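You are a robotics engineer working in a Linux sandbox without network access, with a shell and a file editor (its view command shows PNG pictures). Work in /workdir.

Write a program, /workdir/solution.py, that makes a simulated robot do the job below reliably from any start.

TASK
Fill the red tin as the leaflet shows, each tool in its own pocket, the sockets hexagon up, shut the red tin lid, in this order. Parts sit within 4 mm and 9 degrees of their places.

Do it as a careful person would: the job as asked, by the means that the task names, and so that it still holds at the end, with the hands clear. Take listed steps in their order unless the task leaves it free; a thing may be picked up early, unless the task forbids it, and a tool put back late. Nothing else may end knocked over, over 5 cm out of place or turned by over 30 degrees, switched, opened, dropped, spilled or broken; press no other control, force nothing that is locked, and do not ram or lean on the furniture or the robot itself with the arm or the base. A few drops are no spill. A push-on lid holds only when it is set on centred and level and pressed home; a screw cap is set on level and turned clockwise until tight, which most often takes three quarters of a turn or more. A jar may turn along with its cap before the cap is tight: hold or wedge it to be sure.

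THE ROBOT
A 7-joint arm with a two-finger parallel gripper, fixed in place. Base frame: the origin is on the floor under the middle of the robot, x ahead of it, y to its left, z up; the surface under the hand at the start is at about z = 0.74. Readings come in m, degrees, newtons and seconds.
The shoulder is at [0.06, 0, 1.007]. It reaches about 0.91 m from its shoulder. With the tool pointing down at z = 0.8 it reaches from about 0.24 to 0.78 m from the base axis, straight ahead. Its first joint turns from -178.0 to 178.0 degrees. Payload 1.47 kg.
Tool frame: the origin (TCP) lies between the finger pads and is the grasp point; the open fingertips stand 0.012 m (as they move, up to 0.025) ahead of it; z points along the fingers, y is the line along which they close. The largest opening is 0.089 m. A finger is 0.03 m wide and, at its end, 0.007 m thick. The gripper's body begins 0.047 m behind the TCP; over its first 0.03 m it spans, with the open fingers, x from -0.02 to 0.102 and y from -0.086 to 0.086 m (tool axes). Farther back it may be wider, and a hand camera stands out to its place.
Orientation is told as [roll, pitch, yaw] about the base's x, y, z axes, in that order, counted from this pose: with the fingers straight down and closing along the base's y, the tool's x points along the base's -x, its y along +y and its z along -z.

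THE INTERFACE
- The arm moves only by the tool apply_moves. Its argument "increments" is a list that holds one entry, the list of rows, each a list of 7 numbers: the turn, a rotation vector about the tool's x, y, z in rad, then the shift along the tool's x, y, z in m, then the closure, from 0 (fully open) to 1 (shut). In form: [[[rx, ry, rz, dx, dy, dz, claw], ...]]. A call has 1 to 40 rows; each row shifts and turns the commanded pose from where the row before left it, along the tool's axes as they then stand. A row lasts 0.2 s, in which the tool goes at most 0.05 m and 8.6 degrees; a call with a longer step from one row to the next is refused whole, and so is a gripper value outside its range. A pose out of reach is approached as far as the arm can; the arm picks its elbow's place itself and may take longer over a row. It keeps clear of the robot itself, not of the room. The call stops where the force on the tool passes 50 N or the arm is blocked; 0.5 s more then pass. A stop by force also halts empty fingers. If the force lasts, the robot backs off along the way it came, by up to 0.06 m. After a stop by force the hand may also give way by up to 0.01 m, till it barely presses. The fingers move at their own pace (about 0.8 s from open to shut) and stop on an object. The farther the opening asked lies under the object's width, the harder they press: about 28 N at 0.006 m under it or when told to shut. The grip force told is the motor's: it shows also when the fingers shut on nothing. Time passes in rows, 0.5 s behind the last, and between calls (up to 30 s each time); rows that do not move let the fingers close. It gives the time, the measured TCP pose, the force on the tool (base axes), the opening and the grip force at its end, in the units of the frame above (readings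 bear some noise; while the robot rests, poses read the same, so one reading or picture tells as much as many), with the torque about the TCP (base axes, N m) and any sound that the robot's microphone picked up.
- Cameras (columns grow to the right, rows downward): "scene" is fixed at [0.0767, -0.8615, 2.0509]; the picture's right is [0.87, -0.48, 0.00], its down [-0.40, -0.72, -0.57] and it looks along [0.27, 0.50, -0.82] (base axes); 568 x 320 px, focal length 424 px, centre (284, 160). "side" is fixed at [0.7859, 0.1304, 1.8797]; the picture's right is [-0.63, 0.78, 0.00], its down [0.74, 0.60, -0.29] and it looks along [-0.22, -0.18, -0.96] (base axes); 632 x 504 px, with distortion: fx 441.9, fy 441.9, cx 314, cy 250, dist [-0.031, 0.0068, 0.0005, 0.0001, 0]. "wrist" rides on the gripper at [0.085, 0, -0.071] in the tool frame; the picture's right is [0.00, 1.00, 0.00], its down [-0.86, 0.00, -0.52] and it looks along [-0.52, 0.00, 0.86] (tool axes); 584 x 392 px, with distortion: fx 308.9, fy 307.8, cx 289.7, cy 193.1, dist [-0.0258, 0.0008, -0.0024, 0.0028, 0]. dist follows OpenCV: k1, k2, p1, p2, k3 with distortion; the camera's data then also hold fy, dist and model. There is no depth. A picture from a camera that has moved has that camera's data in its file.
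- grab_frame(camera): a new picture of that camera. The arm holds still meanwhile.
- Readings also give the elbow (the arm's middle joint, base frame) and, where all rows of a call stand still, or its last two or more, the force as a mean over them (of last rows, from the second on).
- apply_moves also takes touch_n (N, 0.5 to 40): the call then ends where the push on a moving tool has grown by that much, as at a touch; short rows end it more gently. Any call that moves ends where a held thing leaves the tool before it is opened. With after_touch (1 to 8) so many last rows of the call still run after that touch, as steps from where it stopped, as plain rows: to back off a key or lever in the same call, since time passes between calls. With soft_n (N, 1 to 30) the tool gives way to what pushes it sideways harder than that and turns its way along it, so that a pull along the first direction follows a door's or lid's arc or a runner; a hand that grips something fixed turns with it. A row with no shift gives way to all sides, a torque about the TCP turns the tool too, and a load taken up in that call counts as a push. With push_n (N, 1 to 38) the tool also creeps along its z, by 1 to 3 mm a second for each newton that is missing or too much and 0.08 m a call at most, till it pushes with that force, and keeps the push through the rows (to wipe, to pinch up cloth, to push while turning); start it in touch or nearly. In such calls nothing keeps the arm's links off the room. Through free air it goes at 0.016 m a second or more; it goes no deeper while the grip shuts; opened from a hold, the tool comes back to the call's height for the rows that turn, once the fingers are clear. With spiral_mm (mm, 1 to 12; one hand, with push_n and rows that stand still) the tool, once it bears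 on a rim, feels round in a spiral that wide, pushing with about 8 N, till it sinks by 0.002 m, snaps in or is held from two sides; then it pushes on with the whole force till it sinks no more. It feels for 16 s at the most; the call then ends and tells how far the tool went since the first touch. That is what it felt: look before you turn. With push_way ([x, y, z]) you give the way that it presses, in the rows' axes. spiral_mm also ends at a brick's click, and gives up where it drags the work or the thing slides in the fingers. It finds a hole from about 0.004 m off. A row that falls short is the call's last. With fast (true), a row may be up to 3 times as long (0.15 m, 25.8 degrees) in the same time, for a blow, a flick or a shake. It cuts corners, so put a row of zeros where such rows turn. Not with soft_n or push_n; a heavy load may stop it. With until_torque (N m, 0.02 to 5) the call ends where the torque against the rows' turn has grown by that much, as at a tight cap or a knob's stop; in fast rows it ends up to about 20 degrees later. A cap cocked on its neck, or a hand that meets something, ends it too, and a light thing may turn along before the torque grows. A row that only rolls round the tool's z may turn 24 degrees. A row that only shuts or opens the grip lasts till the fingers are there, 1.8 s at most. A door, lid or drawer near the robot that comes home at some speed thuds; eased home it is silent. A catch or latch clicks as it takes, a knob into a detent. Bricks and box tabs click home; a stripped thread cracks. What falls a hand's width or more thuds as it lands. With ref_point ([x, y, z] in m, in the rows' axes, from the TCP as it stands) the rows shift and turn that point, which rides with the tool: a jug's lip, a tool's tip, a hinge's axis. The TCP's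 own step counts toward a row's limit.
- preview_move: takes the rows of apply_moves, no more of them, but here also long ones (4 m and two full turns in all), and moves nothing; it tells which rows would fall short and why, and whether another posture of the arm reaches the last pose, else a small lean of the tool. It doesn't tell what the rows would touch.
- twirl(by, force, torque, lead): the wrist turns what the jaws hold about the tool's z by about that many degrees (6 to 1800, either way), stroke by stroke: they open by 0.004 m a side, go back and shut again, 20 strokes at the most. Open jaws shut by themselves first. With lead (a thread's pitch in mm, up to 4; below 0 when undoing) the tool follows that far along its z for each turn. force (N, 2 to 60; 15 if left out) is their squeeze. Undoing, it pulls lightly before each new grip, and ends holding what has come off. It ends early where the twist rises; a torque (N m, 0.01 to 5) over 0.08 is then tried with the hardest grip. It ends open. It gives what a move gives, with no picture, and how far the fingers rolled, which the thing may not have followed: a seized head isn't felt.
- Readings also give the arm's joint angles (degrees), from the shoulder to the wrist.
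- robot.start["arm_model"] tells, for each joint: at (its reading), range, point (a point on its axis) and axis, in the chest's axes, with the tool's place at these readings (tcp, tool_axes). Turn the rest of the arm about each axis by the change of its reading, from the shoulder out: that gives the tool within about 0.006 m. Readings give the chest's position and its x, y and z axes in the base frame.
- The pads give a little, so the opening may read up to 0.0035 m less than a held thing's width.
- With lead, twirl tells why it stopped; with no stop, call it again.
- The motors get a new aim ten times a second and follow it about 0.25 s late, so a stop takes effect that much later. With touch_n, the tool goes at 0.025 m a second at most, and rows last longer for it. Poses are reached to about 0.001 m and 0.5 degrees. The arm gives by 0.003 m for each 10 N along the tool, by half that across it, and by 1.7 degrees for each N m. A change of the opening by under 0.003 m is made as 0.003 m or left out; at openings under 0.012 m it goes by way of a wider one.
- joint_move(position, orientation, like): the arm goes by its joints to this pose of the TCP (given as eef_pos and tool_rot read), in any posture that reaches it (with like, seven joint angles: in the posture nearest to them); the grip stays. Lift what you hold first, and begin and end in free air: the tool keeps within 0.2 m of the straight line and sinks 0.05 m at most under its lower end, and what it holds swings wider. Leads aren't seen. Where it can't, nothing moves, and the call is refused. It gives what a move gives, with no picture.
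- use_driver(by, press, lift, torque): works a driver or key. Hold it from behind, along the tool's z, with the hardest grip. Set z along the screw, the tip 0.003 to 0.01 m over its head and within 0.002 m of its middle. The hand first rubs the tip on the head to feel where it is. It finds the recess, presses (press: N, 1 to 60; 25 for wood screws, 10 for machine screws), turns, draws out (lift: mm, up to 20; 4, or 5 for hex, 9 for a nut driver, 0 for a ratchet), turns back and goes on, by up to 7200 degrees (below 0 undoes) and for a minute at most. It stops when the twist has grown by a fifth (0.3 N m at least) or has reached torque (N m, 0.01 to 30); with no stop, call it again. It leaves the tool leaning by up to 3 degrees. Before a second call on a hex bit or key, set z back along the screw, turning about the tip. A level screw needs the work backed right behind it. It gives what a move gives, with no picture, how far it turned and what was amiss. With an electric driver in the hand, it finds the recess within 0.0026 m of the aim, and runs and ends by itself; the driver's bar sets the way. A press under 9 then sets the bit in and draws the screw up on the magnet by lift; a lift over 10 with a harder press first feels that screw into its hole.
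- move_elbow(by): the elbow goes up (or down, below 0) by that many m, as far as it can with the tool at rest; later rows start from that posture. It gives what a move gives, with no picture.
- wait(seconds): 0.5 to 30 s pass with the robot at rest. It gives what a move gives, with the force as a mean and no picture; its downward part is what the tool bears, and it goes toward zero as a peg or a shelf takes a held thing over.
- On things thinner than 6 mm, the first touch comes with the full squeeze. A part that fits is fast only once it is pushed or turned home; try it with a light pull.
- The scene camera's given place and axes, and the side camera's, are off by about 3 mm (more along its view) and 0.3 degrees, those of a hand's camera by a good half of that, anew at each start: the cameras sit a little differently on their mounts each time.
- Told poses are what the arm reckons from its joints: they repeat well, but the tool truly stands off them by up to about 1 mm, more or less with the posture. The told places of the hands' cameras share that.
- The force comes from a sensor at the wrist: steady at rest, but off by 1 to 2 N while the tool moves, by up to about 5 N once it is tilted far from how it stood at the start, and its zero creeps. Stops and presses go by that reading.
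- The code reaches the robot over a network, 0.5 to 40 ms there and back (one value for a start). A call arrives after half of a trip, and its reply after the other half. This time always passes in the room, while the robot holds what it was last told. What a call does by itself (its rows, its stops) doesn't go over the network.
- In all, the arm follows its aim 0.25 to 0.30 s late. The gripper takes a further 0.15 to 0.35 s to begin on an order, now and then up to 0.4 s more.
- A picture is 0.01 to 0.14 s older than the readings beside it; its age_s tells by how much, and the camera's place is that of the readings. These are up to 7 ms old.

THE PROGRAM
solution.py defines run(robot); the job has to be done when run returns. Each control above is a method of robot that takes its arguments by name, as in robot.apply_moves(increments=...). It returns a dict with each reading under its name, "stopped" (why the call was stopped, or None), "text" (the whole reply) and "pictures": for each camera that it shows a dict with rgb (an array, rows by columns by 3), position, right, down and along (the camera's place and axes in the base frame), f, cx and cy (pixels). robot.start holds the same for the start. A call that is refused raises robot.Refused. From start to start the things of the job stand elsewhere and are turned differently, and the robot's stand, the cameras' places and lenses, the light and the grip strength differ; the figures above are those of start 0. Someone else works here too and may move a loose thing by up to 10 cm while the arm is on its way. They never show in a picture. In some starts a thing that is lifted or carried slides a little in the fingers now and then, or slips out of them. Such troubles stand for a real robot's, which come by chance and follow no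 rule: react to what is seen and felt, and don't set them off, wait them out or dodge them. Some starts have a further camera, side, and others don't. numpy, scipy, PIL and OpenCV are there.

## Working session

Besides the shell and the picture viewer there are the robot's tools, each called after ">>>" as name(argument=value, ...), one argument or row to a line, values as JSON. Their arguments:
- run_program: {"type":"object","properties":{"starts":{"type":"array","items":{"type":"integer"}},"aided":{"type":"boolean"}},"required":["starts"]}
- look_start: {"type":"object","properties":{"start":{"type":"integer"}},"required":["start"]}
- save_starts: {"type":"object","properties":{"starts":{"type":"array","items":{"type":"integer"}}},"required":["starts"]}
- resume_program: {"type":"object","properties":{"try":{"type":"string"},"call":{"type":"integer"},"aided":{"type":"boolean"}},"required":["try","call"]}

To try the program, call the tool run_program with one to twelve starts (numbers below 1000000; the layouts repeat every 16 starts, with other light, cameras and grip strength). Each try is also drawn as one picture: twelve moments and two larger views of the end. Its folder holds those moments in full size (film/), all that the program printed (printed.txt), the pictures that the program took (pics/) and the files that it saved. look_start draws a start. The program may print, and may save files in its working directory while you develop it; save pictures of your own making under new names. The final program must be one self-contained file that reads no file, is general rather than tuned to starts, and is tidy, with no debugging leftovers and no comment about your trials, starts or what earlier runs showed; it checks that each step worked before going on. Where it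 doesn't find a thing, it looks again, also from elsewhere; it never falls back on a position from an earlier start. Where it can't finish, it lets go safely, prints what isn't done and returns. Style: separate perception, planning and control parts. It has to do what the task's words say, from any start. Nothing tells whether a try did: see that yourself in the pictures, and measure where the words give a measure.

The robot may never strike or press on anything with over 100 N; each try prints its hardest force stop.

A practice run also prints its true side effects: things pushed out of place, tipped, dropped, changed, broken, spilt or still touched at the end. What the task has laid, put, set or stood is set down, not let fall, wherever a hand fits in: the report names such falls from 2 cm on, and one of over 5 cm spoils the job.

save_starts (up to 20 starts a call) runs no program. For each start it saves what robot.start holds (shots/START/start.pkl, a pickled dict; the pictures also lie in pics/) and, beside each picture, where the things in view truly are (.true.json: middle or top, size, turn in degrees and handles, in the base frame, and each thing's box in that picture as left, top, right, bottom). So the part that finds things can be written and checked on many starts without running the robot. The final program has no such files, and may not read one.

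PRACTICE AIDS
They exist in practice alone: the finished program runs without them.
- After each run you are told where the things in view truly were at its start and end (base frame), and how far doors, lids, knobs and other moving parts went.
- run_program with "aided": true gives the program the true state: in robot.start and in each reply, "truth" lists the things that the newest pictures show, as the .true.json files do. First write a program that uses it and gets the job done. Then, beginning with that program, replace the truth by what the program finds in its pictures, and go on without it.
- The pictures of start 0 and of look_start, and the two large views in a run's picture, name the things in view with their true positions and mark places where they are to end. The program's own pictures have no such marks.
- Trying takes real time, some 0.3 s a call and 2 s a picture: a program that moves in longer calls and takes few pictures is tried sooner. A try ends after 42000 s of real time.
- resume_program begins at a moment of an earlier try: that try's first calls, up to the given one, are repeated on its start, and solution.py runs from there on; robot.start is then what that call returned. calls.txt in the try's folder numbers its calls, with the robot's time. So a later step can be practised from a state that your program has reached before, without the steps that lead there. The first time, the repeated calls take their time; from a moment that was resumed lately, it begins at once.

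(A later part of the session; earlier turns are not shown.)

```bash
cd /workdir && ls -la . src dev runs && wc -l src/*.py dev/*.py && cat src/a_geometry.py src/b_kit.py
```

```text
.:
total 88
drwxr-xr-x 10 agent agent  4096 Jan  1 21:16 .
drwxr-xr-x 22 root  root   4096 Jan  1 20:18 ..
drwxr-xr-x  2 agent agent  4096 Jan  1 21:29 __pycache__
drwxr-xr-x  2 agent agent  4096 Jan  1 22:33 dev
drwxr-xr-x  2 agent agent  4096 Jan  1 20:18 pics
drwxr-xr-x 39 agent agent  4096 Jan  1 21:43 runs
drwxr-xr-x 18 agent agent  4096 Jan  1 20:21 shots
-rw-r--r--  1 agent agent 45443 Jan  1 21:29 solution.py
drwxr-xr-x  2 agent agent  4096 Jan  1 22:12 src
drwxr-xr-x  3 agent agent  4096 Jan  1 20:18 start0
drwxr-xr-x  2 agent agent  4096 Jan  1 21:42 view

dev:
total 32816
drwxr-xr-x  2 agent agent     4096 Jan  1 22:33 .
drwxr-xr-x 10 agent agent     4096 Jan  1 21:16 ..
-rw-r--r--  1 agent agent      549 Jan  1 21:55 anom.py
-rw-r--r--  1 agent agent     2807 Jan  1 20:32 ba.py
-rw-r--r--  1 agent agent     3819 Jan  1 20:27 base.py
-rw-r--r--  1 agent agent     3720 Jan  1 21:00 cal.pkl
-rw-r--r--  1 agent agent     1432 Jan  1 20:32 cam.py
-rw-r--r--  1 agent agent     2139 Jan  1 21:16 exp1.py
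-rw-r--r--  1 agent agent     5780 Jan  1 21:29 exp2.py
-rw-r--r--  1 agent agent     1438 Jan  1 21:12 exp3.py
-rw-r--r--  1 agent agent      889 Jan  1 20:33 fing.py
-rw-r--r--  1 agent agent      176 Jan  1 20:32 he0.npy
-rw-r--r--  1 agent agent     1631 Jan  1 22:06 lib.py
-rw-r--r--  1 agent agent      235 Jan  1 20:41 log.sh
-rw-r--r--  1 agent agent     1850 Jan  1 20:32 meas.py
-rw-r--r--  1 agent agent      747 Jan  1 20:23 mont.py
-rw-r--r--  1 agent agent 33480128 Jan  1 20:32 ortho.npy
-rw-r--r--  1 agent agent      976 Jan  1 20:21 show.py
-rw-r--r--  1 agent agent      603 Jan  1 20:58 t_cal.py
-rw-r--r--  1 agent agent     1541 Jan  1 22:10 t_det.py
-rw-r--r--  1 agent agent      781 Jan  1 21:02 t_ev.py
-rw-r--r--  1 agent agent      584 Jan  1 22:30 t_fg.py
-rw-r--r--  1 agent agent      446 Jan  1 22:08 t_mask.py
-rw-r--r--  1 agent agent      990 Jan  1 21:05 t_plan.py
-rw-r--r--  1 agent agent     1315 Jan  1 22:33 t_prof.py
-rw-r--r--  1 agent agent      445 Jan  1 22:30 t_q.py
-rw-r--r--  1 agent agent     1117 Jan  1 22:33 t_rim.py
-rw-r--r--  1 agent agent      726 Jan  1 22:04 t_slide.py
-rw-r--r--  1 agent agent     1084 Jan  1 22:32 t_top.py
-rw-r--r--  1 agent agent     1225 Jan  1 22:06 t_zoom.py

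runs:
total 220
drwxr-xr-x 39 agent agent  4096 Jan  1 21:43 .
drwxr-xr-x 10 agent agent  4096 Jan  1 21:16 ..
drwxr-xr-x  4 agent agent  4096 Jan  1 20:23 002_start0
drwxr-xr-x  4 agent agent  4096 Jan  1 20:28 003_start0
drwxr-xr-x  4 agent agent  4096 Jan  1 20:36 004_start0
drwxr-xr-x  4 agent agent  4096 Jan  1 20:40 005_start0
drwxr-xr-x  4 agent agent  4096 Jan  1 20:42 006_start0
drwxr-xr-x  4 agent agent  4096 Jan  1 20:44 007_start0
drwxr-xr-x  4 agent agent  4096 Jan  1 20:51 008_start16
drwxr-xr-x  4 agent agent  4096 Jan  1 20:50 008_start17
drwxr-xr-x  4 agent agent  4096 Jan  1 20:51 008_start18
drwxr-xr-x  4 agent agent  4096 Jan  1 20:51 008_start19
drwxr-xr-x  4 agent agent  4096 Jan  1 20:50 008_start20
drwxr-xr-x  4 agent agent  4096 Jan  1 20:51 008_start21
drwxr-xr-x  4 agent agent  4096 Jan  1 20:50 008_start22
drwxr-xr-x  4 agent agent  4096 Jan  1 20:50 008_start23
drwxr-xr-x  4 agent agent  4096 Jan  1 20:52 009_start24
drwxr-xr-x  4 agent agent  4096 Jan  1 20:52 009_start25
drwxr-xr-x  4 agent agent  4096 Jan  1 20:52 009_start26
drwxr-xr-x  4 agent agent  4096 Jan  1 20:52 009_start27
drwxr-xr-x  4 agent agent  4096 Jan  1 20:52 009_start28
drwxr-xr-x  4 agent agent  4096 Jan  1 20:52 009_start29
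drwxr-xr-x  4 agent agent  4096 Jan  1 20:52 009_start30
drwxr-xr-x  4 agent agent  4096 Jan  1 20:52 009_start31
drwxr-xr-x  4 agent agent  4096 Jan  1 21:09 010_start40
drwxr-xr-x  4 agent agent  4096 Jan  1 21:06 010_start43
drwxr-xr-x  4 agent agent  4096 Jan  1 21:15 011_start40
drwxr-xr-x  4 agent agent  4096 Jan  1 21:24 012_start40
drwxr-xr-x  4 agent agent  4096 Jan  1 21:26 012_start41
drwxr-xr-x  4 agent agent 12288 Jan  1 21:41 013_start42
drwxr-xr-x  4 agent agent  4096 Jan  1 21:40 013_start43
drwxr-xr-x  4 agent agent 12288 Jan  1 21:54 014_start44
drwxr-xr-x  4 agent agent 12288 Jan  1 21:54 014_start45
drwxr-xr-x  4 agent agent 12288 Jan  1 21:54 014_start46
drwxr-xr-x  4 agent agent 12288 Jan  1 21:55 014_start47
drwxr-xr-x  4 agent agent  4096 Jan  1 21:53 014_start48
drwxr-xr-x  4 agent agent 12288 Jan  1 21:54 014_start49
drwxr-xr-x  4 agent agent 12288 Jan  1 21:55 014_start50
drwxr-xr-x  4 agent agent 12288 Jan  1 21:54 014_start51

src:
total 76
drwxr-xr-x  2 agent agent  4096 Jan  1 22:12 .
drwxr-xr-x 10 agent agent  4096 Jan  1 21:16 ..
-rw-r--r--  1 agent agent  4413 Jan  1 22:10 a_geometry.py
-rw-r--r--  1 agent agent  6128 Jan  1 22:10 b_kit.py
-rw-r--r--  1 agent agent  9096 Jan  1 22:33 c_views.py
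-rw-r--r--  1 agent agent  6816 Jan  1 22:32 d_evidence.py
-rw-r--r--  1 agent agent 11756 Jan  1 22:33 e_parts.py
-rw-r--r--  1 agent agent 14440 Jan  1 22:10 p_planning.py
-rw-r--r--  1 agent agent  3799 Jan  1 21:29 r_arm.py
  143 src/a_geometry.py
  140 src/b_kit.py
  182 src/c_views.py
  126 src/d_evidence.py
  223 src/e_parts.py
  259 src/p_planning.py
   90 src/r_arm.py
   14 dev/anom.py
   53 dev/ba.py
   62 dev/base.py
   23 dev/cam.py
   31 dev/exp1.py
   96 dev/exp2.py
   28 dev/exp3.py
   15 dev/fing.py
   34 dev/lib.py
   23 dev/meas.py
   14 dev/mont.py
   15 dev/show.py
   12 dev/t_cal.py
   22 dev/t_det.py
   12 dev/t_ev.py
   11 dev/t_fg.py
    6 dev/t_mask.py
    9 dev/t_plan.py
   19 dev/t_prof.py
    7 dev/t_q.py
   19 dev/t_rim.py
   15 dev/t_slide.py
   18 dev/t_top.py
   21 dev/t_zoom.py
 1742 total
"""Fill the red tin as its leaflet shows, then shut the lid.

The file has five parts: geometry, the kit's dimensions, perception (pictures to poses),
planning (poses to grips and routes) and control (the arm and the job itself).
Lengths are in metres, angles in degrees, forces in newtons.
"""
from copy import copy
from dataclasses import dataclass, replace
from functools import cache, cached_property
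from itertools import product

import cv2
import numpy as np
from scipy import ndimage
from scipy.optimize import least_squares
from scipy.spatial.transform import Rotation

# ======================================================================================
# Geometry
# ======================================================================================

MM = 0.001
UP = np.array([0.0, 0.0, 1.0])
FINGERS_DOWN = np.diag([-1.0, 1.0, -1.0])


def unit(v):
    return v / np.maximum(np.linalg.norm(v, axis=-1, keepdims=True), 1e-12)


def dot(a, b):
    return np.sum(a * b, axis=-1)


def angle_between(a, b):
    return np.degrees(np.arccos(np.clip(dot(unit(a), unit(b)), -1, 1)))


def wrapped(degrees):
    return (degrees + 180) % 360 - 180


def turn(axis, degrees):
    return Rotation.from_rotvec(np.asarray(axis, float) * np.radians(degrees)).as_matrix()


def attitude(yaw, pitch=0.0, roll=0.0):
    """The tool's axes for the robot's angles; a positive pitch raises the camera's side."""
    return Rotation.from_euler("xyz", [roll, pitch, yaw], degrees=True).as_matrix() @ FINGERS_DOWN


def angles_of(axes):
    """Yaw, pitch and roll of the tool's axes."""
    return Rotation.from_matrix(axes @ FINGERS_DOWN).as_euler("xyz", degrees=True)[::-1]


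def circle(count):
    """Level unit vectors, evenly spread."""
    angles = np.arange(count) * 2 * np.pi / count
    return np.column_stack([np.cos(angles), np.sin(angles), 0 * angles])


def level_normal(axis):
    """A level direction at right angles to each axis."""
    return unit(np.cross(UP, axis) + [0, 1e-9, 0])


@dataclass(frozen=True)
class Pose:
    """A frame: its origin and, as columns, its axes."""
    p: np.ndarray
    R: np.ndarray

    @staticmethod
    def along(centre, axis):
        """The frame whose x runs along the axis and whose y is level."""
        x = unit(np.asarray(axis, float))
        y = level_normal(x)
        return Pose(np.asarray(centre, float), np.column_stack([x, y, np.cross(x, y)]))

    def __matmul__(self, other):
        return Pose(self.point(other.p), self.R @ other.R)

    def inverse(self):
        return Pose(-self.p @ self.R, self.R.T)

    def point(self, local):
        return self.p + np.asarray(local, float) @ self.R.T

    def local(self, world):
        return (np.asarray(world, float) - self.p) @ self.R

    def moved(self, shift):
        return Pose(self.p + shift, self.R)

    @property
    def x(self):
        return self.R[:, 0]

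    @property
    def y(self):
        return self.R[:, 1]

    @property
    def z(self):
        return self.R[:, 2]


@dataclass(frozen=True, eq=False)
class Solid:
    """A box, or a cylinder along its frame's x."""
    frame: Pose
    half: np.ndarray
    round: bool = False

    @staticmethod
    def between(frame, low, high, round=False):
        low, high = np.array(low, float), np.array(high, float)
        return Solid(Pose(frame.point((low + high) / 2), frame.R), (high - low) / 2, round)

    def grown(self, by):
        return replace(self, half=self.half + by)

    def corners(self):
        across = circle(12)[:, :2] if self.round else list(product((-1, 1), repeat=2))
        return self.frame.point(self.half * [(end, y, z) for end in (-1, 1) for y, z in across])

    def distance(self, points):
        """Signed distance of points from the surface."""
        q = np.abs(self.frame.local(points))
        if self.round:
            gap = np.stack([q[..., 0] - self.half[0], np.hypot(q[..., 1], q[..., 2]) - self.half[1]], -1)
        else:
            gap = q - self.half
        return np.linalg.norm(np.maximum(gap, 0), axis=-1) + np.minimum(gap.max(-1), 0)

    def met_by(self, origin, rays):
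        """Which rays from the origin pass through the solid's box."""
        start, heading = self.frame.local(origin), rays @ self.frame.R + 1e-9
        middle, spread = -start / heading, self.half / np.abs(heading)
        return np.maximum((middle - spread).max(-1), 0) < (middle + spread).min(-1)


# ======================================================================================
# The kit. Places are given in the tin's frame: the origin lies in the middle of the
# foam's top, u runs toward the hinge, v along it, and w upward.
# ======================================================================================

NOMINAL_TABLE_Z = 0.74
TABLE_W, BOARD_W, RIM_W = -29.3 * MM, -17.3 * MM, 2.7 * MM
TIN_HALF = np.array([80, 146]) * MM
BOARD_MIDDLE, BOARD_HALF = np.array([62, 0]) * MM, np.array([160, 360]) * MM
TROUGH, TROUGH_W = np.array([-68.0, 31.0, 26.0, 79.5]) * MM, -10 * MM     # room for the fingers: its u and v limits
LEAFLET_FOOT_U, LEAFLET_LEAN, WALL_U, WALL_V = 228 * MM, 28.0, 430 * MM, 605 * MM
LEAFLET_FROM_V = 170 * MM
RACK_HEIGHT, REST_HEIGHT = 12 * MM, 15 * MM       # of the wooden fittings on the board
HINGE = np.array([81 * MM, 0, RIM_W])
LID_OPEN, LID_LENGTH, LID_DEPTH = 130.0, 161 * MM, 22 * MM
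TAB_WIDTH = 34 * MM

# Size, outer diameter, v of the pocket and v of its printed number, in mm.
SOCKET_TABLE = ((22, 29.7, 119.7, 119.76), (19, 26.1, 81.9, 81.54), (17, 23.7, 47.2, 47.34),
                (15, 21.4, 14.9, 14.52), (14, 20.1, -15.6, -16.03), (13, 18.8, -44.8, -45.26),
                (12, 17.8, -72.85, -73.22), (11, 17.0, -100.05, -100.11), (10, 16.2, -126.4, -126.85))
SOCKET_U, NUMBER_U = 57.9, 37.4
RING_TABLE = {"red": (16, -78), "yellow": (16, -102), "green": (16, -126),
              "blue": (-16, -78), "orange": (-16, -102), "white": (-16, -126)}
RING_RADIUS, RING_HOLE = 8 * MM, 4.05 * MM
NUMBER_MARKS = np.array([(NUMBER_U, row[3], 0) for row in SOCKET_TABLE]) * MM
RING_MARKS = np.array([(u, v, 0) for u, v in RING_TABLE.values()]) * MM
MARKS = np.vstack([NUMBER_MARKS, RING_MARKS])


@dataclass(frozen=True, eq=False)
class Kind:
    """One tool of the set. Its own x axis points to the hexagon, tip, head or collar."""
    name: str
    family: str
    body: np.ndarray        # cylinders along the axis: from, to, radius
    seat: Pose              # where it belongs, in the tin's frame
    sink: float             # how deep it lies in the foam there
    grip_width: float       # the opening read when it is held
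    grip_at: float = 0.0    # where along the axis a long tool is held
    head: tuple = ()        # a ratchet's head: place along the axis, radius, half height
    size: int = 0           # a socket's hexagon in mm
    colour: str = ""

    @property
    def upright(self):
        return self.family in ("socket", "bit")

    @property
    def half_length(self):
        return -self.body[0, 0]

    @property
    def radius(self):
        return self.body[:, 2].max()


def make_kind(name, family, body, centre, axis, sink, grip_width, grip_at=0, head=(), **more):
    return Kind(name, family, np.array(body, float) * MM, Pose.along(np.array(centre) * MM, axis),
                sink * MM, grip_width * MM, grip_at * MM, tuple(x * MM for x in head), **more)


SOCKETS = [make_kind(f"{size} mm socket", "socket", [(-15, 15, d / 2)], (SOCKET_U, v, 3), UP, 12, d + 0.3, size=size)
           for size, d, v, _ in SOCKET_TABLE]
BITS = [make_kind(f"{colour} bit", "bit", [(-15, 4.5, 3.5), (4.5, 15, 2.3)], (u, v, 5), UP, 10, 7.4, colour=colour)
        for colour, (u, v) in RING_TABLE.items()]
RATCHETS = [make_kind("large ratchet", "ratchet", [(-92.5, -17, 7.5), (-17, 61, 5.7)], (13.9, 42.5, -1),
                      (0, -1, 0), 8.5, 14.9, -20.5, (76.5, 16, 7.5)),
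            make_kind("small ratchet", "ratchet", [(-70, -13, 6), (-13, 46, 4.6)], (-20.05, 63.6, -1),
                      (0, 1, 0), 7, 11.9, -20, (58, 12, 6))]
EXTENSIONS = [make_kind("long extension", "extension", [(-75, -64, 4.9), (-64, 51, 5.6), (51, 75, 8.65)],
                        (-51.9, 59.8, -0.3), (0, 1, 0), 9, 10.8, -3),
              make_kind("short extension", "extension", [(-37.5, -26.5, 4.9), (-26.5, 13.5, 5.6), (13.5, 37.5, 8.65)],
                        (-51.9, -79.5, -0.3), (0, 1, 0), 9, 10.8, -6)]
LEAFLET_ORDER = SOCKETS + BITS + RATCHETS + EXTENSIONS


@dataclass(frozen=True, eq=False)
class Part:
    """A tool and where it is."""
    kind: Kind
    pose: Pose

    @property
    def standing(self):
        return abs(self.pose.x[2]) > 0.8


def part_solids(part):
    """Cylinders that make up a part."""
    solids = [Solid.between(part.pose, (a, -r, -r), (b, r, r), round=True) for a, b, r in part.kind.body]
    if part.kind.head:
        place, radius, half = part.kind.head
        drive = part.pose @ Pose(np.array([place, 0, 0]), turn((0, 1, 0), -90))
        solids.append(Solid.between(drive, (-half, -radius, -radius), (21 * MM, radius, radius), round=True))
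    return solids


def floor_level(uv):
    """The w of whatever carries a thing at these places of the tin's frame."""
    uv = np.asarray(uv)[..., :2]
    in_tin = np.all(np.abs(uv) < TIN_HALF, axis=-1)
    on_board = np.all(np.abs(uv - BOARD_MIDDLE) < BOARD_HALF, axis=-1)
    return np.where(in_tin, 0.0, np.where(on_board, BOARD_W, TABLE_W))


def lid_frame(tin, angle):
    """The lid at an angle: x runs from its free edge to the hinge, z out of its top."""
    return tin @ Pose(HINGE, turn((0, 1, 0), angle))


def board_solid(tin):
    return Solid.between(tin, (*(BOARD_MIDDLE - BOARD_HALF), TABLE_W), (*(BOARD_MIDDLE + BOARD_HALF), BOARD_W))


def tin_solid(tin):
    return Solid.between(tin, (*-TIN_HALF, BOARD_W), (*TIN_HALF, RIM_W))


def lid_solid(tin, angle):
    return Solid.between(lid_frame(tin, angle), (-LID_LENGTH, -TIN_HALF[1], 0), (0, TIN_HALF[1], LID_DEPTH))


def leaflet_solid(tin, v_from=-WALL_V):
    foot = tin @ Pose(np.array([LEAFLET_FOOT_U, 0, TABLE_W]), turn((0, 1, 0), LEAFLET_LEAN))
    return Solid.between(foot, (0, v_from, 0), (0.1, WALL_V, 0.31))


# The hand, in the tool's frame.
FULL_OPENING = 88.8 * MM
PAD_HALF = 15 * MM
CAMERA_MOUNT = np.array([0.0857, 0.0, -0.0713])
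CAMERA_LOOKS = unit(np.array([-0.52, 0.0, 0.86]))


def fingertip_reach(opening):
    """How far the fingertips stand ahead of the TCP; they swing on links."""
    return np.sqrt(0.055 ** 2 - (0.035465 - (FULL_OPENING - opening) / 2) ** 2) - 0.0299
```

```bash
cd /workdir && cat src/c_views.py src/d_evidence.py
```

```text
# ======================================================================================
# Perception: cameras and the tin
# ======================================================================================

class View:
    """A picture, freed of distortion, with its camera. `mount` corrects the told place: shift, then rotation vector."""

    def __init__(self, picture, opening=None, mount=np.zeros(6)):
        self.picture, self.opening = picture, opening
        left, _, right = np.linalg.svd(np.column_stack([picture["right"], picture["down"], picture["along"]]))
        self.told = Pose(np.array(picture["position"], float), left @ right)
        self.camera = self.corrected(mount)
        self.focal = np.array([picture["f"], picture.get("fy", picture["f"])])
        self.centre = np.array([picture["cx"], picture["cy"]])
        raw = np.asarray(picture["rgb"], np.float32)
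        lens = np.array([[self.focal[0], 0, self.centre[0]], [0, self.focal[1], self.centre[1]], [0, 0, 1]])
        bend = np.array(picture.get("dist", np.zeros(5)), float)
        maps = cv2.initUndistortRectifyMap(lens, bend, None, lens, raw.shape[1::-1], cv2.CV_32FC1)
        self.rgb = cv2.remap(raw, *maps, cv2.INTER_CUBIC, borderMode=cv2.BORDER_REPLICATE).clip(0, 255)

    def corrected(self, mount):
        return self.told @ Pose(mount[:3], Rotation.from_rotvec(mount[3:]).as_matrix())

    def project(self, points, camera=None):
        seen = (camera or self.camera).local(points)
        return seen[..., :2] / np.maximum(seen[..., 2:], 0.005) * self.focal + self.centre

    @staticmethod
    def sample(image, pixels):
        """The image's values at the pixels; zero outside it."""
        flat = np.asarray(pixels, np.float32).reshape(-1, 2)
        grid = np.pad(flat, ((0, -len(flat) % 1024), (0, 0))).reshape(-1, 1024, 2)
        values = cv2.remap(image, grid, None, cv2.INTER_LINEAR).reshape(grid.shape[0] * 1024, -1)
        return values[:len(flat)].reshape(pixels.shape[:-1] + image.shape[2:])

    def at(self, image, points):
        return self.sample(image, self.project(points))

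    def cover(self, mask, corners, value=0):
        """Paint the outline of a convex solid into a mask."""
        cv2.fillConvexPoly(mask, cv2.convexHull(np.round(self.project(corners)).astype(np.int32)), value)

    @cached_property
    def free(self):
        """1 where the picture is not hidden by the fingers."""
        mask = np.ones(self.rgb.shape[:2], np.float32)
        if self.opening is not None:
            down = np.cross(CAMERA_LOOKS, (0, 1, 0))
            tool = self.told @ Pose(CAMERA_MOUNT, np.column_stack([(0, 1, 0), down, CAMERA_LOOKS])).inverse()
            tip, gap = fingertip_reach(self.opening), self.opening / 2
            for side, (front, back, inner, outer, half) in product((-1, 1), FINGER_BLOCKS):
                corners = product((-half, half), (side * (gap + inner), side * (gap + outer)), (tip - front, tip - back))
                self.cover(mask, tool.point(list(corners)))
        return cv2.erode(mask, np.ones((5, 5)), borderValue=0)

    @cached_property
    def rays(self):
        """The line of sight of every pixel."""
        flat = (np.moveaxis(np.indices(self.rgb.shape[:2])[::-1], 0, -1) - self.centre) / self.focal
        return np.dstack([flat, np.ones(flat.shape[:2])]) @ self.camera.R.T

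    def shows(self, solid):
        return solid.met_by(self.camera.p, self.rays)

    @cached_property
    def tone(self):
        """Per pixel: lightness, warmth (red against blue) and greenness, on a log scale."""
        red, green, blue = np.moveaxis(np.log(cv2.GaussianBlur(self.rgb, (0, 0), 0.7) + 12), -1, 0)
        return np.dstack([(red + green + blue) / 3, red - blue, green - (red + blue) / 2])

    @cached_property
    def grey(self):
        return self.rgb.mean(axis=2)

    @cached_property
    def brightness(self):
        return self.rgb.max(axis=2)


# A finger as blocks: from and to behind its tip, from and to outside its pad, half width.
FINGER_BLOCKS = np.array([(0, 37, 0, 7.5, 15), (11, 40, 3, 14, 15), (38, 56, 3, 20, 15), (54, 75, 3, 32, 16)]) * MM


def plane_grid(frame, u_range, v_range, step, w=0.0):
    """Points of a level grid in a frame; rows follow u, columns follow v."""
    u, v = np.meshgrid(np.arange(*u_range, step), np.arange(*v_range, step), indexing="ij")
    return frame.point(np.stack([u, v, np.zeros_like(u) + w], -1))


def foam_pattern(uv):
    """How bright the foam is at these places: dark but for its rings and numbers."""
    from_ring = np.linalg.norm(uv[..., None, :2] - RING_MARKS[:, :2], axis=-1).min(-1)
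    on_number = np.all(np.abs(uv[..., None, :2] - NUMBER_MARKS[:, :2]) < (4 * MM, 6 * MM), axis=-1).any(-1)
    return (((from_ring > RING_HOLE) & (from_ring < RING_RADIUS)) + 0.4 * on_number).astype(np.float32)


def find_tin(view):
    """The tin's rough frame from the pattern of its foam, or None."""
    step, radius = 2 * MM, 0.15
    height = NOMINAL_TABLE_Z - TABLE_W
    ground = plane_grid(Pose(np.zeros(3), np.eye(3)), (0.1, 1.05), (-0.9, 0.9), step, height)
    picture = cv2.GaussianBlur(view.at(view.brightness, ground), (0, 0), 1.0)
    picture = np.log(picture + 20)
    flat = plane_grid(Pose(np.zeros(3), np.eye(3)), (-radius, radius), (-radius, radius), step)
    best = (0.0, None)
    for yaw in range(-60, 61, 3):
        local = flat @ turn(UP, yaw)
        inside = (np.abs(local[..., 1]) < TIN_HALF[1] - 8 * MM) & (np.abs(local[..., 0] - 10 * MM) < 40 * MM)
        pattern = cv2.GaussianBlur(foam_pattern(local), (0, 0), 1.0)
        match = cv2.matchTemplate(picture, pattern, cv2.TM_CCOEFF_NORMED, mask=inside.astype(np.float32))
        match = np.where(np.abs(match) <= 1, match, 0)
        row, column = np.unravel_index(match.argmax(), match.shape)
        if match[row, column] > best[0]:
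            best = (match[row, column], Pose(ground[row, column] + (radius, radius, 0), turn(UP, yaw)))
    find_tin.score = best[0]
    return best[1] if best[0] > 0.55 else None


def sight_marks(view, tin, wanted, slack=0):
    """The marks on the foam that a view shows whole: their numbers and their pixels.

    Each mark's window is drawn `slack` times onto the bright spot near it before it is measured.
    """
    offsets = plane_grid(Pose(np.zeros(3), np.eye(3)), (-0.011, 0.0111), (-0.011, 0.0111), 0.25 * MM)
    found, pixels = [], []
    for index in wanted:
        if index < len(NUMBER_MARKS):
            size = np.max(np.abs(offsets[..., :2]) / (6.2 * MM, 9 * MM), axis=-1)
        else:
            size = np.linalg.norm(offsets, axis=-1) / (10.5 * MM)
        window, border, place = size < 1, (size < 1) & (size > 0.92), MARKS[index]
        for _ in range(slack + 1):
            where = view.project(tin.point(place + offsets))
            patch = view.sample(view.brightness, where)
            dark, bright = np.percentile(patch[window], (25, 97))
            weight = np.clip((patch - dark) / max(bright - dark, 1) - 0.15, 0, 0.7) * window
            place = place + np.tensordot(weight, offsets, 2) / max(weight.sum(), 1e-6)
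        whole = view.sample(view.free, where)[window].min() > 0.5 and weight[border].mean() < 0.03
        if whole and bright > 1.35 * dark + 10:
            found.append(index)
            pixels.append(view.project(tin.point(place)))
    return found, np.reshape(pixels, (-1, 2))


def nudged(tin, change):
    return Pose(tin.p + change[:3], turn(UP, np.degrees(change[3])) @ tin.R)


def calibrate(views, tin):
    """The camera's mount and the tin's frame that explain the marks in all views, and the misfit in pixels."""
    mount, misfit = np.zeros(6), np.inf
    doubt = np.array([3 * MM] * 3 + [np.radians(0.3)] * 3)
    for slack in (3, 2, 1):
        views = [View(view.picture, view.opening, mount) for view in views]
        sightings = [sight_marks(view, tin, range(len(MARKS)), slack) for view in views]
        if sum(len(found) for found, _ in sightings) < 20:
            return mount, tin, np.inf

        def errors(x):
            moved = nudged(tin, x[6:])
            gaps = [view.project(moved.point(MARKS[found]), view.corrected(x[:6])) - pixels
                    for view, (found, pixels) in zip(views, sightings)]
            return np.concatenate([np.concatenate(gaps).ravel(), 0.5 * x[:6] / doubt])

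        fit = least_squares(errors, np.r_[mount, np.zeros(4)], x_scale=MM, loss="soft_l1", f_scale=0.5)
        mount, tin, misfit = fit.x[:6], nudged(tin, fit.x[6:]), np.median(np.abs(fit.fun))
    return mount, tin, misfit


def relocate_tin(view, tin, wanted):
    """The tin's frame as this one view sees it, which takes out the arm's own error there."""
    found, pixels = sight_marks(view, tin, wanted, slack=2)
    if len(found) < 2:
        return tin
    doubt = np.array([2 * MM, 2 * MM, 0.7 * MM, np.radians(0.3)])

    def errors(x):
        return np.r_[(view.project(nudged(tin, x).point(MARKS[found])) - pixels).ravel(), 0.3 * x / doubt]

    return nudged(tin, least_squares(errors, np.zeros(4), x_scale=MM, loss="cauchy", f_scale=0.5).x)


# ======================================================================================
# Perception: what in a picture is a tool
# ======================================================================================

BRIGHT, ANY, WOODEN, KNOWN = range(4)
WORK_AREA = np.array([(-0.31, 0.23), (-0.55, 0.55)])      # u and v limits of the search for loose things


def ground_points(view, tin, w):
    """Where each pixel's ray meets a level of the tin's frame, as u and v."""
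    reach = (tin.p[2] + w - view.camera.p[2]) / np.minimum(view.rays[..., 2], -1e-3)
    return tin.local(view.camera.p + view.rays * reach[..., None])[..., :2]


def surfaces(view, tin):
    """Masks of the pixels that would show the table, the board and the foam if nothing lay on them."""
    clear = view.free > 0.5
    for solid in (lid_solid(tin, LID_OPEN), leaflet_solid(tin, LEAFLET_FROM_V)):
        clear &= ~view.shows(solid.grown(4 * MM))
    beside_tin = clear & ~view.shows(tin_solid(tin).grown(2 * MM))
    table = np.all(np.abs(ground_points(view, tin, TABLE_W) - WORK_AREA.mean(1)) < np.ptp(WORK_AREA, axis=1) / 2 + 0.015, -1)
    board = np.all(np.abs(ground_points(view, tin, BOARD_W) - BOARD_MIDDLE) < BOARD_HALF - 2.5 * MM, axis=-1)
    foam = np.all([np.abs(ground_points(view, tin, w)) < TIN_HALF - 5 * MM for w in (0, RIM_W)], axis=(0, -1))
    return table & beside_tin & ~view.shows(board_solid(tin).grown(2 * MM)), board & beside_tin, foam & clear


def wood_tone(views, tin):
    """The usual tone of the wood in this light."""
    return np.median(np.concatenate([view.tone[surfaces(view, tin)[0]] for view in views]), axis=0)


def backdrop(tone, bare, size):
    """The tone of the bare ground, carried on smoothly under whatever covers it."""
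    small = cv2.resize(tone, None, fx=0.25, fy=0.25, interpolation=cv2.INTER_AREA)
    bare = cv2.resize(bare.astype(np.float32), None, fx=0.25, fy=0.25, interpolation=cv2.INTER_AREA) > 0.9
    guess = np.median(small[bare] if bare.any() else small.reshape(-1, 3), axis=0)
    for spread, tolerance in ((4 * size, 3), (2 * size, 3), (size, 2), (size / 2, 2)):
        unlike = np.linalg.norm((small - guess) / (0.25, 0.08, 0.06), axis=-1) / tolerance
        weight = (bare / (1 + unlike ** 4)).astype(np.float32)
        total = cv2.GaussianBlur(small * weight[..., None], (0, 0), spread / 4)
        guess = (total + 0.03 * guess) / (cv2.GaussianBlur(weight, (0, 0), spread / 4)[..., None] + 0.03)
    return cv2.resize(guess.astype(np.float32), tone.shape[1::-1])


def soft(x):
    """0 well below one, 1 well above it."""
    x = np.maximum(x, 0) ** 4
    return x / (1 + x)


def disc(radius):
    return cv2.getStructuringElement(cv2.MORPH_ELLIPSE, (2 * int(radius) + 1,) * 2)


class Evidence:
    """Per pixel of a view: does it stand out brightly, stand out at all, show a wooden fitting, and does it count?"""

    def __init__(self, view, tin, wood):
        self.view = view
        tone, per_metre = view.tone, view.focal[0] / (view.camera.p[2] - tin.p[2] - BOARD_W)
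        slope = np.hypot(*np.gradient(cv2.GaussianBlur(tone[..., 0], (0, 0), 0.8)))
        warmer, greener = np.moveaxis(tone - wood, -1, 0)[1:]
        like_wood = 1 - soft(np.hypot(warmer / np.where(warmer < 0, 0.18, 0.34), greener / 0.13))
        self.maps = np.zeros(tone.shape[:2] + (4,), np.float32)
        table, board, foam = surfaces(view, tin)
        for mask, scales in ((table, (0.3, 0.2, 0.13)), (board, (0.2, 0.11, 0.1)), (foam, (0.45, 0.25, 0.15))):
            if mask.sum() < 400:
                continue
            busy = (slope > 2.5 * np.median(slope[mask]) + 0.015) & ndimage.binary_erosion(mask, iterations=2)
            busy = cv2.morphologyEx(busy.astype(np.uint8), cv2.MORPH_CLOSE, disc(0.006 * per_metre))
            wooden = like_wood * (mask is board)
            off = tone - backdrop(tone, mask & (busy == 0) & (wooden < 0.5), 0.01 * per_metre)
            dark = soft(-off[..., 0] / 0.55)
            off[..., 0] = np.maximum(off[..., 0], 0)
            bright = soft(np.linalg.norm(off / scales, axis=-1)) * cv2.dilate(busy, disc(2))
            bright = cv2.morphologyEx(bright * (1 - wooden) * mask, cv2.MORPH_CLOSE, disc(0.0015 * per_metre))
            filled = cv2.morphologyEx(np.maximum(bright, dark * (1 - wooden) * mask), cv2.MORPH_CLOSE, disc(0.004 * per_metre))
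            layers = [bright, filled * (1 - wooden), wooden, np.ones_like(dark)]
            self.maps[mask] = np.dstack(layers)[mask]
        self.maps = cv2.GaussianBlur(self.maps, (0, 0), 1.3)
        self.maps *= np.clip((-unit(view.rays)[..., 2:] - 0.55) / 0.25, 0, 1).astype(np.float32)      # flat sights tell little
        self.erase([tin.point(mark + 10 * MM * circle(8)) for mark in MARKS])

    def erase(self, bodies):
        """Let the pixels that show these convex bodies count for nothing."""
        kept = np.ones(self.maps.shape[:2], np.float32)
        for corners in bodies:
            if self.view.camera.local(corners)[:, 2].min() > 0.02:
                self.view.cover(kept, corners)
        self.maps = self.maps * kept[..., None]

    def without(self, parts):
        """The evidence that these parts leave unexplained."""
        rest = copy(self)
        rest.erase([solid.grown(1.5 * MM).corners() for part in parts for solid in part_solids(part)])
        return rest

    def sees(self, point):
        x, y = self.view.project(point)
        height, width = self.maps.shape[:2]
        return -40 < x < width + 40 and -40 < y < height + 40


def mean_evidence(evidences, points):
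    """The layers at points in space, averaged over the views that show them; the last layer counts those views."""
    total = sum(evidence.view.at(evidence.maps, points) for evidence in evidences)
    total[..., :KNOWN] /= np.maximum(total[..., KNOWN:], 1)
    return total


def find_fittings(evidences, tin):
    """Boxes around the wooden rack, rests and stops on the board."""
    step, low = 1 * MM, BOARD_MIDDLE - BOARD_HALF
    grid = plane_grid(tin, *np.column_stack([low, BOARD_MIDDLE + BOARD_HALF]), step, BOARD_W + 10 * MM)
    wooden = (mean_evidence(evidences, grid)[..., WOODEN] > 0.6).astype(np.uint8)
    wooden = cv2.morphologyEx(cv2.morphologyEx(wooden, cv2.MORPH_OPEN, disc(1)), cv2.MORPH_CLOSE, disc(3))
    fittings = []
    for outline in cv2.findContours(wooden, cv2.RETR_EXTERNAL, cv2.CHAIN_APPROX_NONE)[0]:
        middle, size, angle = cv2.minAreaRect(np.ascontiguousarray(outline[..., ::-1]))
        if cv2.contourArea(outline) > 20:
            height = RACK_HEIGHT if max(size) > 60 else REST_HEIGHT
            frame = tin @ Pose(np.r_[low + np.array(middle) * step, BOARD_W + height / 2], turn(UP, angle))
            fittings.append(Solid(frame, np.r_[(np.array(size) + 1) * step, height] / 2))
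    return fittings
```

```bash
cd /workdir && cat src/e_parts.py
```

```text
# ======================================================================================
# Perception: finding and measuring the tools
# ======================================================================================

EVEN_ODDS = 0.42        # evidence above this speaks for a tool, below it against


@cache
def skin(kind, standing):
    """Patches of a tool's surface in its own frame: place, normal, area, evidence layer, and whether it mirrors."""
    patches = []

    def add_disc(centre, frame, radius, layer, mirror):
        for share, count in ((0.28, 5), (0.66, 10), (0.89, 14)):
            for way in circle(count) @ frame.T:
                patches.append([*(centre + share * radius * way), *frame[:, 2], np.pi * radius ** 2 / 29, layer, mirror])

    for index, (start, end, radius) in enumerate(kind.body):
        painted = kind.family == "bit" and index == 0
        start += kind.sink if painted and standing else 0
        count = int(np.ceil((end - start) / (4 * MM if kind.half_length > 0.05 else 2.5 * MM)))
        for along, (y, z, _) in product(start + (np.arange(count) + 0.5) / count * (end - start), circle(20)):
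            area = (end - start) / count * 2 * np.pi * radius / 20
            patches.append([along, radius * y, radius * z, 0, y, z, area, BRIGHT, not painted])
    if kind.head:
        place, radius, half = kind.head
        add_disc(np.array([place, 0, half]), np.eye(3), radius - 1.5 * MM, ANY, False)
    elif standing:
        add_disc(np.array([kind.half_length, 0, 0]), turn((0, 1, 0), 90), kind.body[-1, 2], ANY, False)
    patches = np.array(patches, float)
    return patches[:, :3], patches[:, 3:6], patches[:, 6] / MM ** 2, patches[:, 7].astype(int), patches[:, 8] > 0


def telling_patches(part, eye):
    """The patches that stand out when seen from a point: their places, apparent areas in mm2, and layers.

    Chrome stands out only where it mirrors what is above; elsewhere it takes on the look of the ground.
    """
    places, normals, areas, layers, mirror = skin(part.kind, part.standing)
    sight = unit(part.pose.local(eye) - places)
    facing = dot(sight, normals)
    upward = (2 * facing[:, None] * normals - sight) @ part.pose.R[2]
    areas = areas * np.maximum(facing, 0) * np.where(mirror, np.clip(0.5 + 1.5 * upward, 0, 1), 1)
    telling = areas >= 0.03 * areas.max()
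    return places[telling], areas[telling], layers[telling]


def support(evidences, part, changes):
    """For small changes of a part's pose (shift, yaw, pitch): the area that stands out, and the area in sight."""
    turns = Rotation.from_rotvec(np.outer(changes[:, 3], UP) + np.outer(changes[:, 4], part.pose.y)).as_matrix()
    middle, (outstanding, in_sight) = changed(part, changes.mean(axis=0)), np.zeros((2, len(changes)))
    for evidence in evidences:
        places, areas, layers = telling_patches(middle, evidence.view.camera.p)
        points = part.pose.p + changes[:, None, :3] + (places @ part.pose.R.T) @ turns.transpose(0, 2, 1)
        found = evidence.view.at(evidence.maps, points)
        outstanding += np.where(layers == ANY, found[..., ANY], found[..., BRIGHT]) @ areas
        in_sight += found[..., KNOWN] @ areas
    return outstanding, in_sight


def unrest(part, changes, tin):
    """For small changes of a lying part's pose: a penalty for reaching into the ground, and a slight one for height."""
    along = np.concatenate([np.linspace(start, end, 5) for start, end, _ in part.kind.body])
    axes = part.pose.x + np.cross(np.outer(changes[:, 3], UP) + np.outer(changes[:, 4], part.pose.y), part.pose.x)
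    places = tin.local(part.pose.p + changes[:, None, :3] + along[:, None] * axes[:, None])
    sunk = (floor_level(places) + np.repeat(part.kind.body[:, 2], 5) - places[..., 2]).max(axis=1) / MM
    return 0.03 * np.maximum(sunk - 0.3, 0) ** 2 + 0.002 * changes[:, 2] / MM


def changed(part, change):
    rotation = Rotation.from_rotvec(change[3] * UP + change[4] * part.pose.y).as_matrix()
    return Part(part.kind, Pose.along(part.pose.p + change[:3], rotation @ part.pose.x))


@dataclass(frozen=True, eq=False)
class Match:
    """How well the pictures bear out a part."""
    part: Part
    score: float        # mm2 that speak for it less those against, over all views
    quality: float      # the share of it that stands out
    views: float        # how many whole views of it that amounts to

    @staticmethod
    def of(evidences, part):
        (outstanding,), (in_sight,) = support(evidences, part, np.zeros((1, 5)))
        whole = telling_patches(part, part.pose.p + UP)[1].sum()
        return Match(part, outstanding - EVEN_ODDS * in_sight, outstanding / max(in_sight, 1), in_sight / whole)


def climb(rate, spread, rounds=10):
    """The change that a function of many changes rates highest, by a narrowing random search around none."""
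    chance, best = np.random.default_rng(0), np.zeros(len(spread))
    for _ in range(rounds):
        steps = chance.normal(size=(8 * np.count_nonzero(spread), len(spread))) * spread
        steps = np.vstack([steps, -steps])
        good = steps[np.argsort(-rate(best + steps))[:len(steps) // 5]]
        best, spread = best + good.mean(axis=0), 0.4 * spread + 0.6 * np.sqrt(np.mean(good ** 2, axis=0))
    return best


def fit_part(evidences, tin, part, spread, rounds=10):
    """The pose near the given one that the evidence bears out best; standing parts keep their height."""
    evidences = [evidence for evidence in evidences if evidence.sees(part.pose.p)]
    lever = max(part.kind.half_length, 0.02)

    def rate(changes):
        outstanding, in_sight = support(evidences, part, changes)
        return outstanding - EVEN_ODDS * in_sight - (0 if part.standing else in_sight.mean() * unrest(part, changes, tin))

    freedom = np.array([1, 1, 0, 0, 0] if part.standing else [1, 1, 0.7, 1.3 / lever, 0.7 / lever])
    return Match.of(evidences, changed(part, climb(rate, spread * freedom, rounds)))


@dataclass(frozen=True)
class Rim:
    """The upper edge of a standing socket."""
    centre: np.ndarray
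    axis: np.ndarray
    radius: float
    contrast: float = 0.0


def fit_rim(views, rim, shift, rise=0.0, tilt=0.0, grow=0.0):
    """The circle near the given one that is brightest just inside and darkest just outside."""
    frame = Pose.along(rim.centre, rim.axis)
    ring = circle(48)[:, :2] @ frame.R[:, 1:].T

    def tilted(changes):
        return Rotation.from_rotvec(changes[:, 3:5] @ frame.R[:, 1:].T).as_matrix()

    def rate(changes):
        spokes, total, seen = ring @ tilted(changes).transpose(0, 2, 1), 0, 1e-3
        for view in views:
            band = max(0.9 * np.linalg.norm(view.camera.p - rim.centre) / view.focal[0], 0.4 * MM)
            inner, outer = (view.at(view.grey, rim.centre + changes[:, None, :3] + spokes * (rim.radius + changes[:, None, 5:] + side))
                            for side in (-band, band))
            clear = view.at(view.free, rim.centre + rim.radius * ring) > 0.5
            step = (inner - outer) / (inner + outer + 60)
            total, seen = total + (step / np.sqrt(np.abs(step) + 0.05)) @ clear, seen + clear.sum()
        return total / seen

    best = climb(rate, np.array([shift, shift, rise, np.radians(tilt), np.radians(tilt), grow]), rounds=14)[None]
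    return Rim(rim.centre + best[0, :3], tilted(best)[0] @ rim.axis, rim.radius + best[0, 5], rate(best)[0])


def footprint(part, step):
    """What stands out of a part seen from above, as a grid of areas around its middle."""
    places, areas, _ = telling_patches(part, part.pose.p + UP)
    reach = int(part.kind.half_length / step) + 3
    cells = np.round((places @ part.pose.R.T)[:, :2] / step).astype(int) + reach
    grid = np.zeros((2 * reach + 1,) * 2, np.float32)
    np.add.at(grid, tuple(cells.T), areas)
    return cv2.GaussianBlur(grid, (0, 0), 0.7)


def proposals(evidences, tin, window, kinds, fittings):
    """Rough poses of these kinds, standing or lying, wherever a window of the ground looks like them."""
    step, margin = 2 * MM, max(kind.half_length for kind in kinds)
    ground = plane_grid(tin, *(window + (-margin, margin)), step)
    places = tin.local(ground)[..., :2]
    ground = ground + floor_level(places)[..., None] * UP
    inside = np.all((places >= window[:, 0]) & (places <= window[:, 1]), axis=-1)

    @cache
    def odds(height):
        layers = mean_evidence(evidences, ground + height * UP)
        return ((layers[..., ANY] + layers[..., BRIGHT]) / 2 - 0.3) * np.minimum(layers[..., KNOWN], 1)

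    for kind, standing in product(kinds, (True, False)):
        if standing and not kind.upright:
            continue
        axes = [UP] if standing else circle(16 if kind.upright else 60)
        height = (30 * MM if kind.family == "socket" else 22 * MM) if standing else (7 * MM if kind.family == "bit" else 17 * MM)
        scores = np.array([cv2.filter2D(odds(height), -1, footprint(Part(kind, Pose.along(np.zeros(3), axis)), step),
                                        borderType=cv2.BORDER_CONSTANT) for axis in axes])
        best = np.where(inside, scores.max(axis=0), 0)
        peaks = np.argwhere((best == ndimage.maximum_filter(best, 11)) & (best > 0.5))
        for row, column in sorted(peaks, key=lambda at: -best[tuple(at)])[:20 if kind.upright else 6]:
            axis, foot = tin.R @ axes[scores[:, row, column].argmax()], ground[row, column]
            if standing:
                yield stood(kind, foot, tin, fittings)
            else:
                centre = foot + UP * (kind.radius if kind.upright else 10 * MM)
                yield from (Part(kind, Pose.along(centre, way * axis)) for way in ((1,) if kind.family == "socket" else (1, -1)))


def stood(kind, where, tin, fittings):
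    """A part standing on whatever is under that place; a bit in the rack stands in its hole."""
    u, v, _ = tin.local(where)
    level = float(floor_level((u, v)))
    if kind.family == "bit" and any(fitting.distance(tin.point((u, v, level + 5 * MM))) < 0 for fitting in fittings):
        level += RACK_HEIGHT - kind.sink
    return Part(kind, Pose.along(tin.point((u, v, level + kind.half_length)), UP))


def intersect(a, b):
    """Whether two parts would pass through each other."""
    axis = a.pose.point(np.outer(np.linspace(-1, 1, 15) * (a.kind.half_length - 3 * MM), (1, 0, 0)))
    return min(solid.distance(axis).min() for solid in part_solids(b)) < a.kind.body[:, 2].min() - 3 * MM


def find_parts(evidences, tin, window, missing, others, fittings):
    """The loose tools in a window of the ground. Sockets and bits come as stand-ins of their family."""
    families = {kind.family for kind in missing}
    kinds = [kind for kind in STAND_INS if kind.family in families] + [kind for kind in missing if not kind.upright]
    evidences, found = [evidence.without(others) for evidence in evidences], []
    for group in ([k for k in kinds if k.half_length > 0.05], [k for k in kinds if k.half_length <= 0.05]):
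        rough = proposals(evidences, tin, window, group, fittings) if group else ()
        for match in sorted((fit_part(evidences, tin, part, 3.5 * MM) for part in rough), key=lambda match: -match.score):
            part = match.part
            if any(intersect(part, other) or (other.kind is part.kind and not part.kind.upright)
                   for other in [m.part for m in found] + list(others)):
                continue
            match = Match.of(evidences, part)
            if match.quality > 0.52 and match.views > 0.6 and match.score > 8:
                found.append(match)
                evidences = [evidence.without([part]) for evidence in evidences]
    return found


STAND_INS = [SOCKETS[0], SOCKETS[1], SOCKETS[3], SOCKETS[6], BITS[0]]
```

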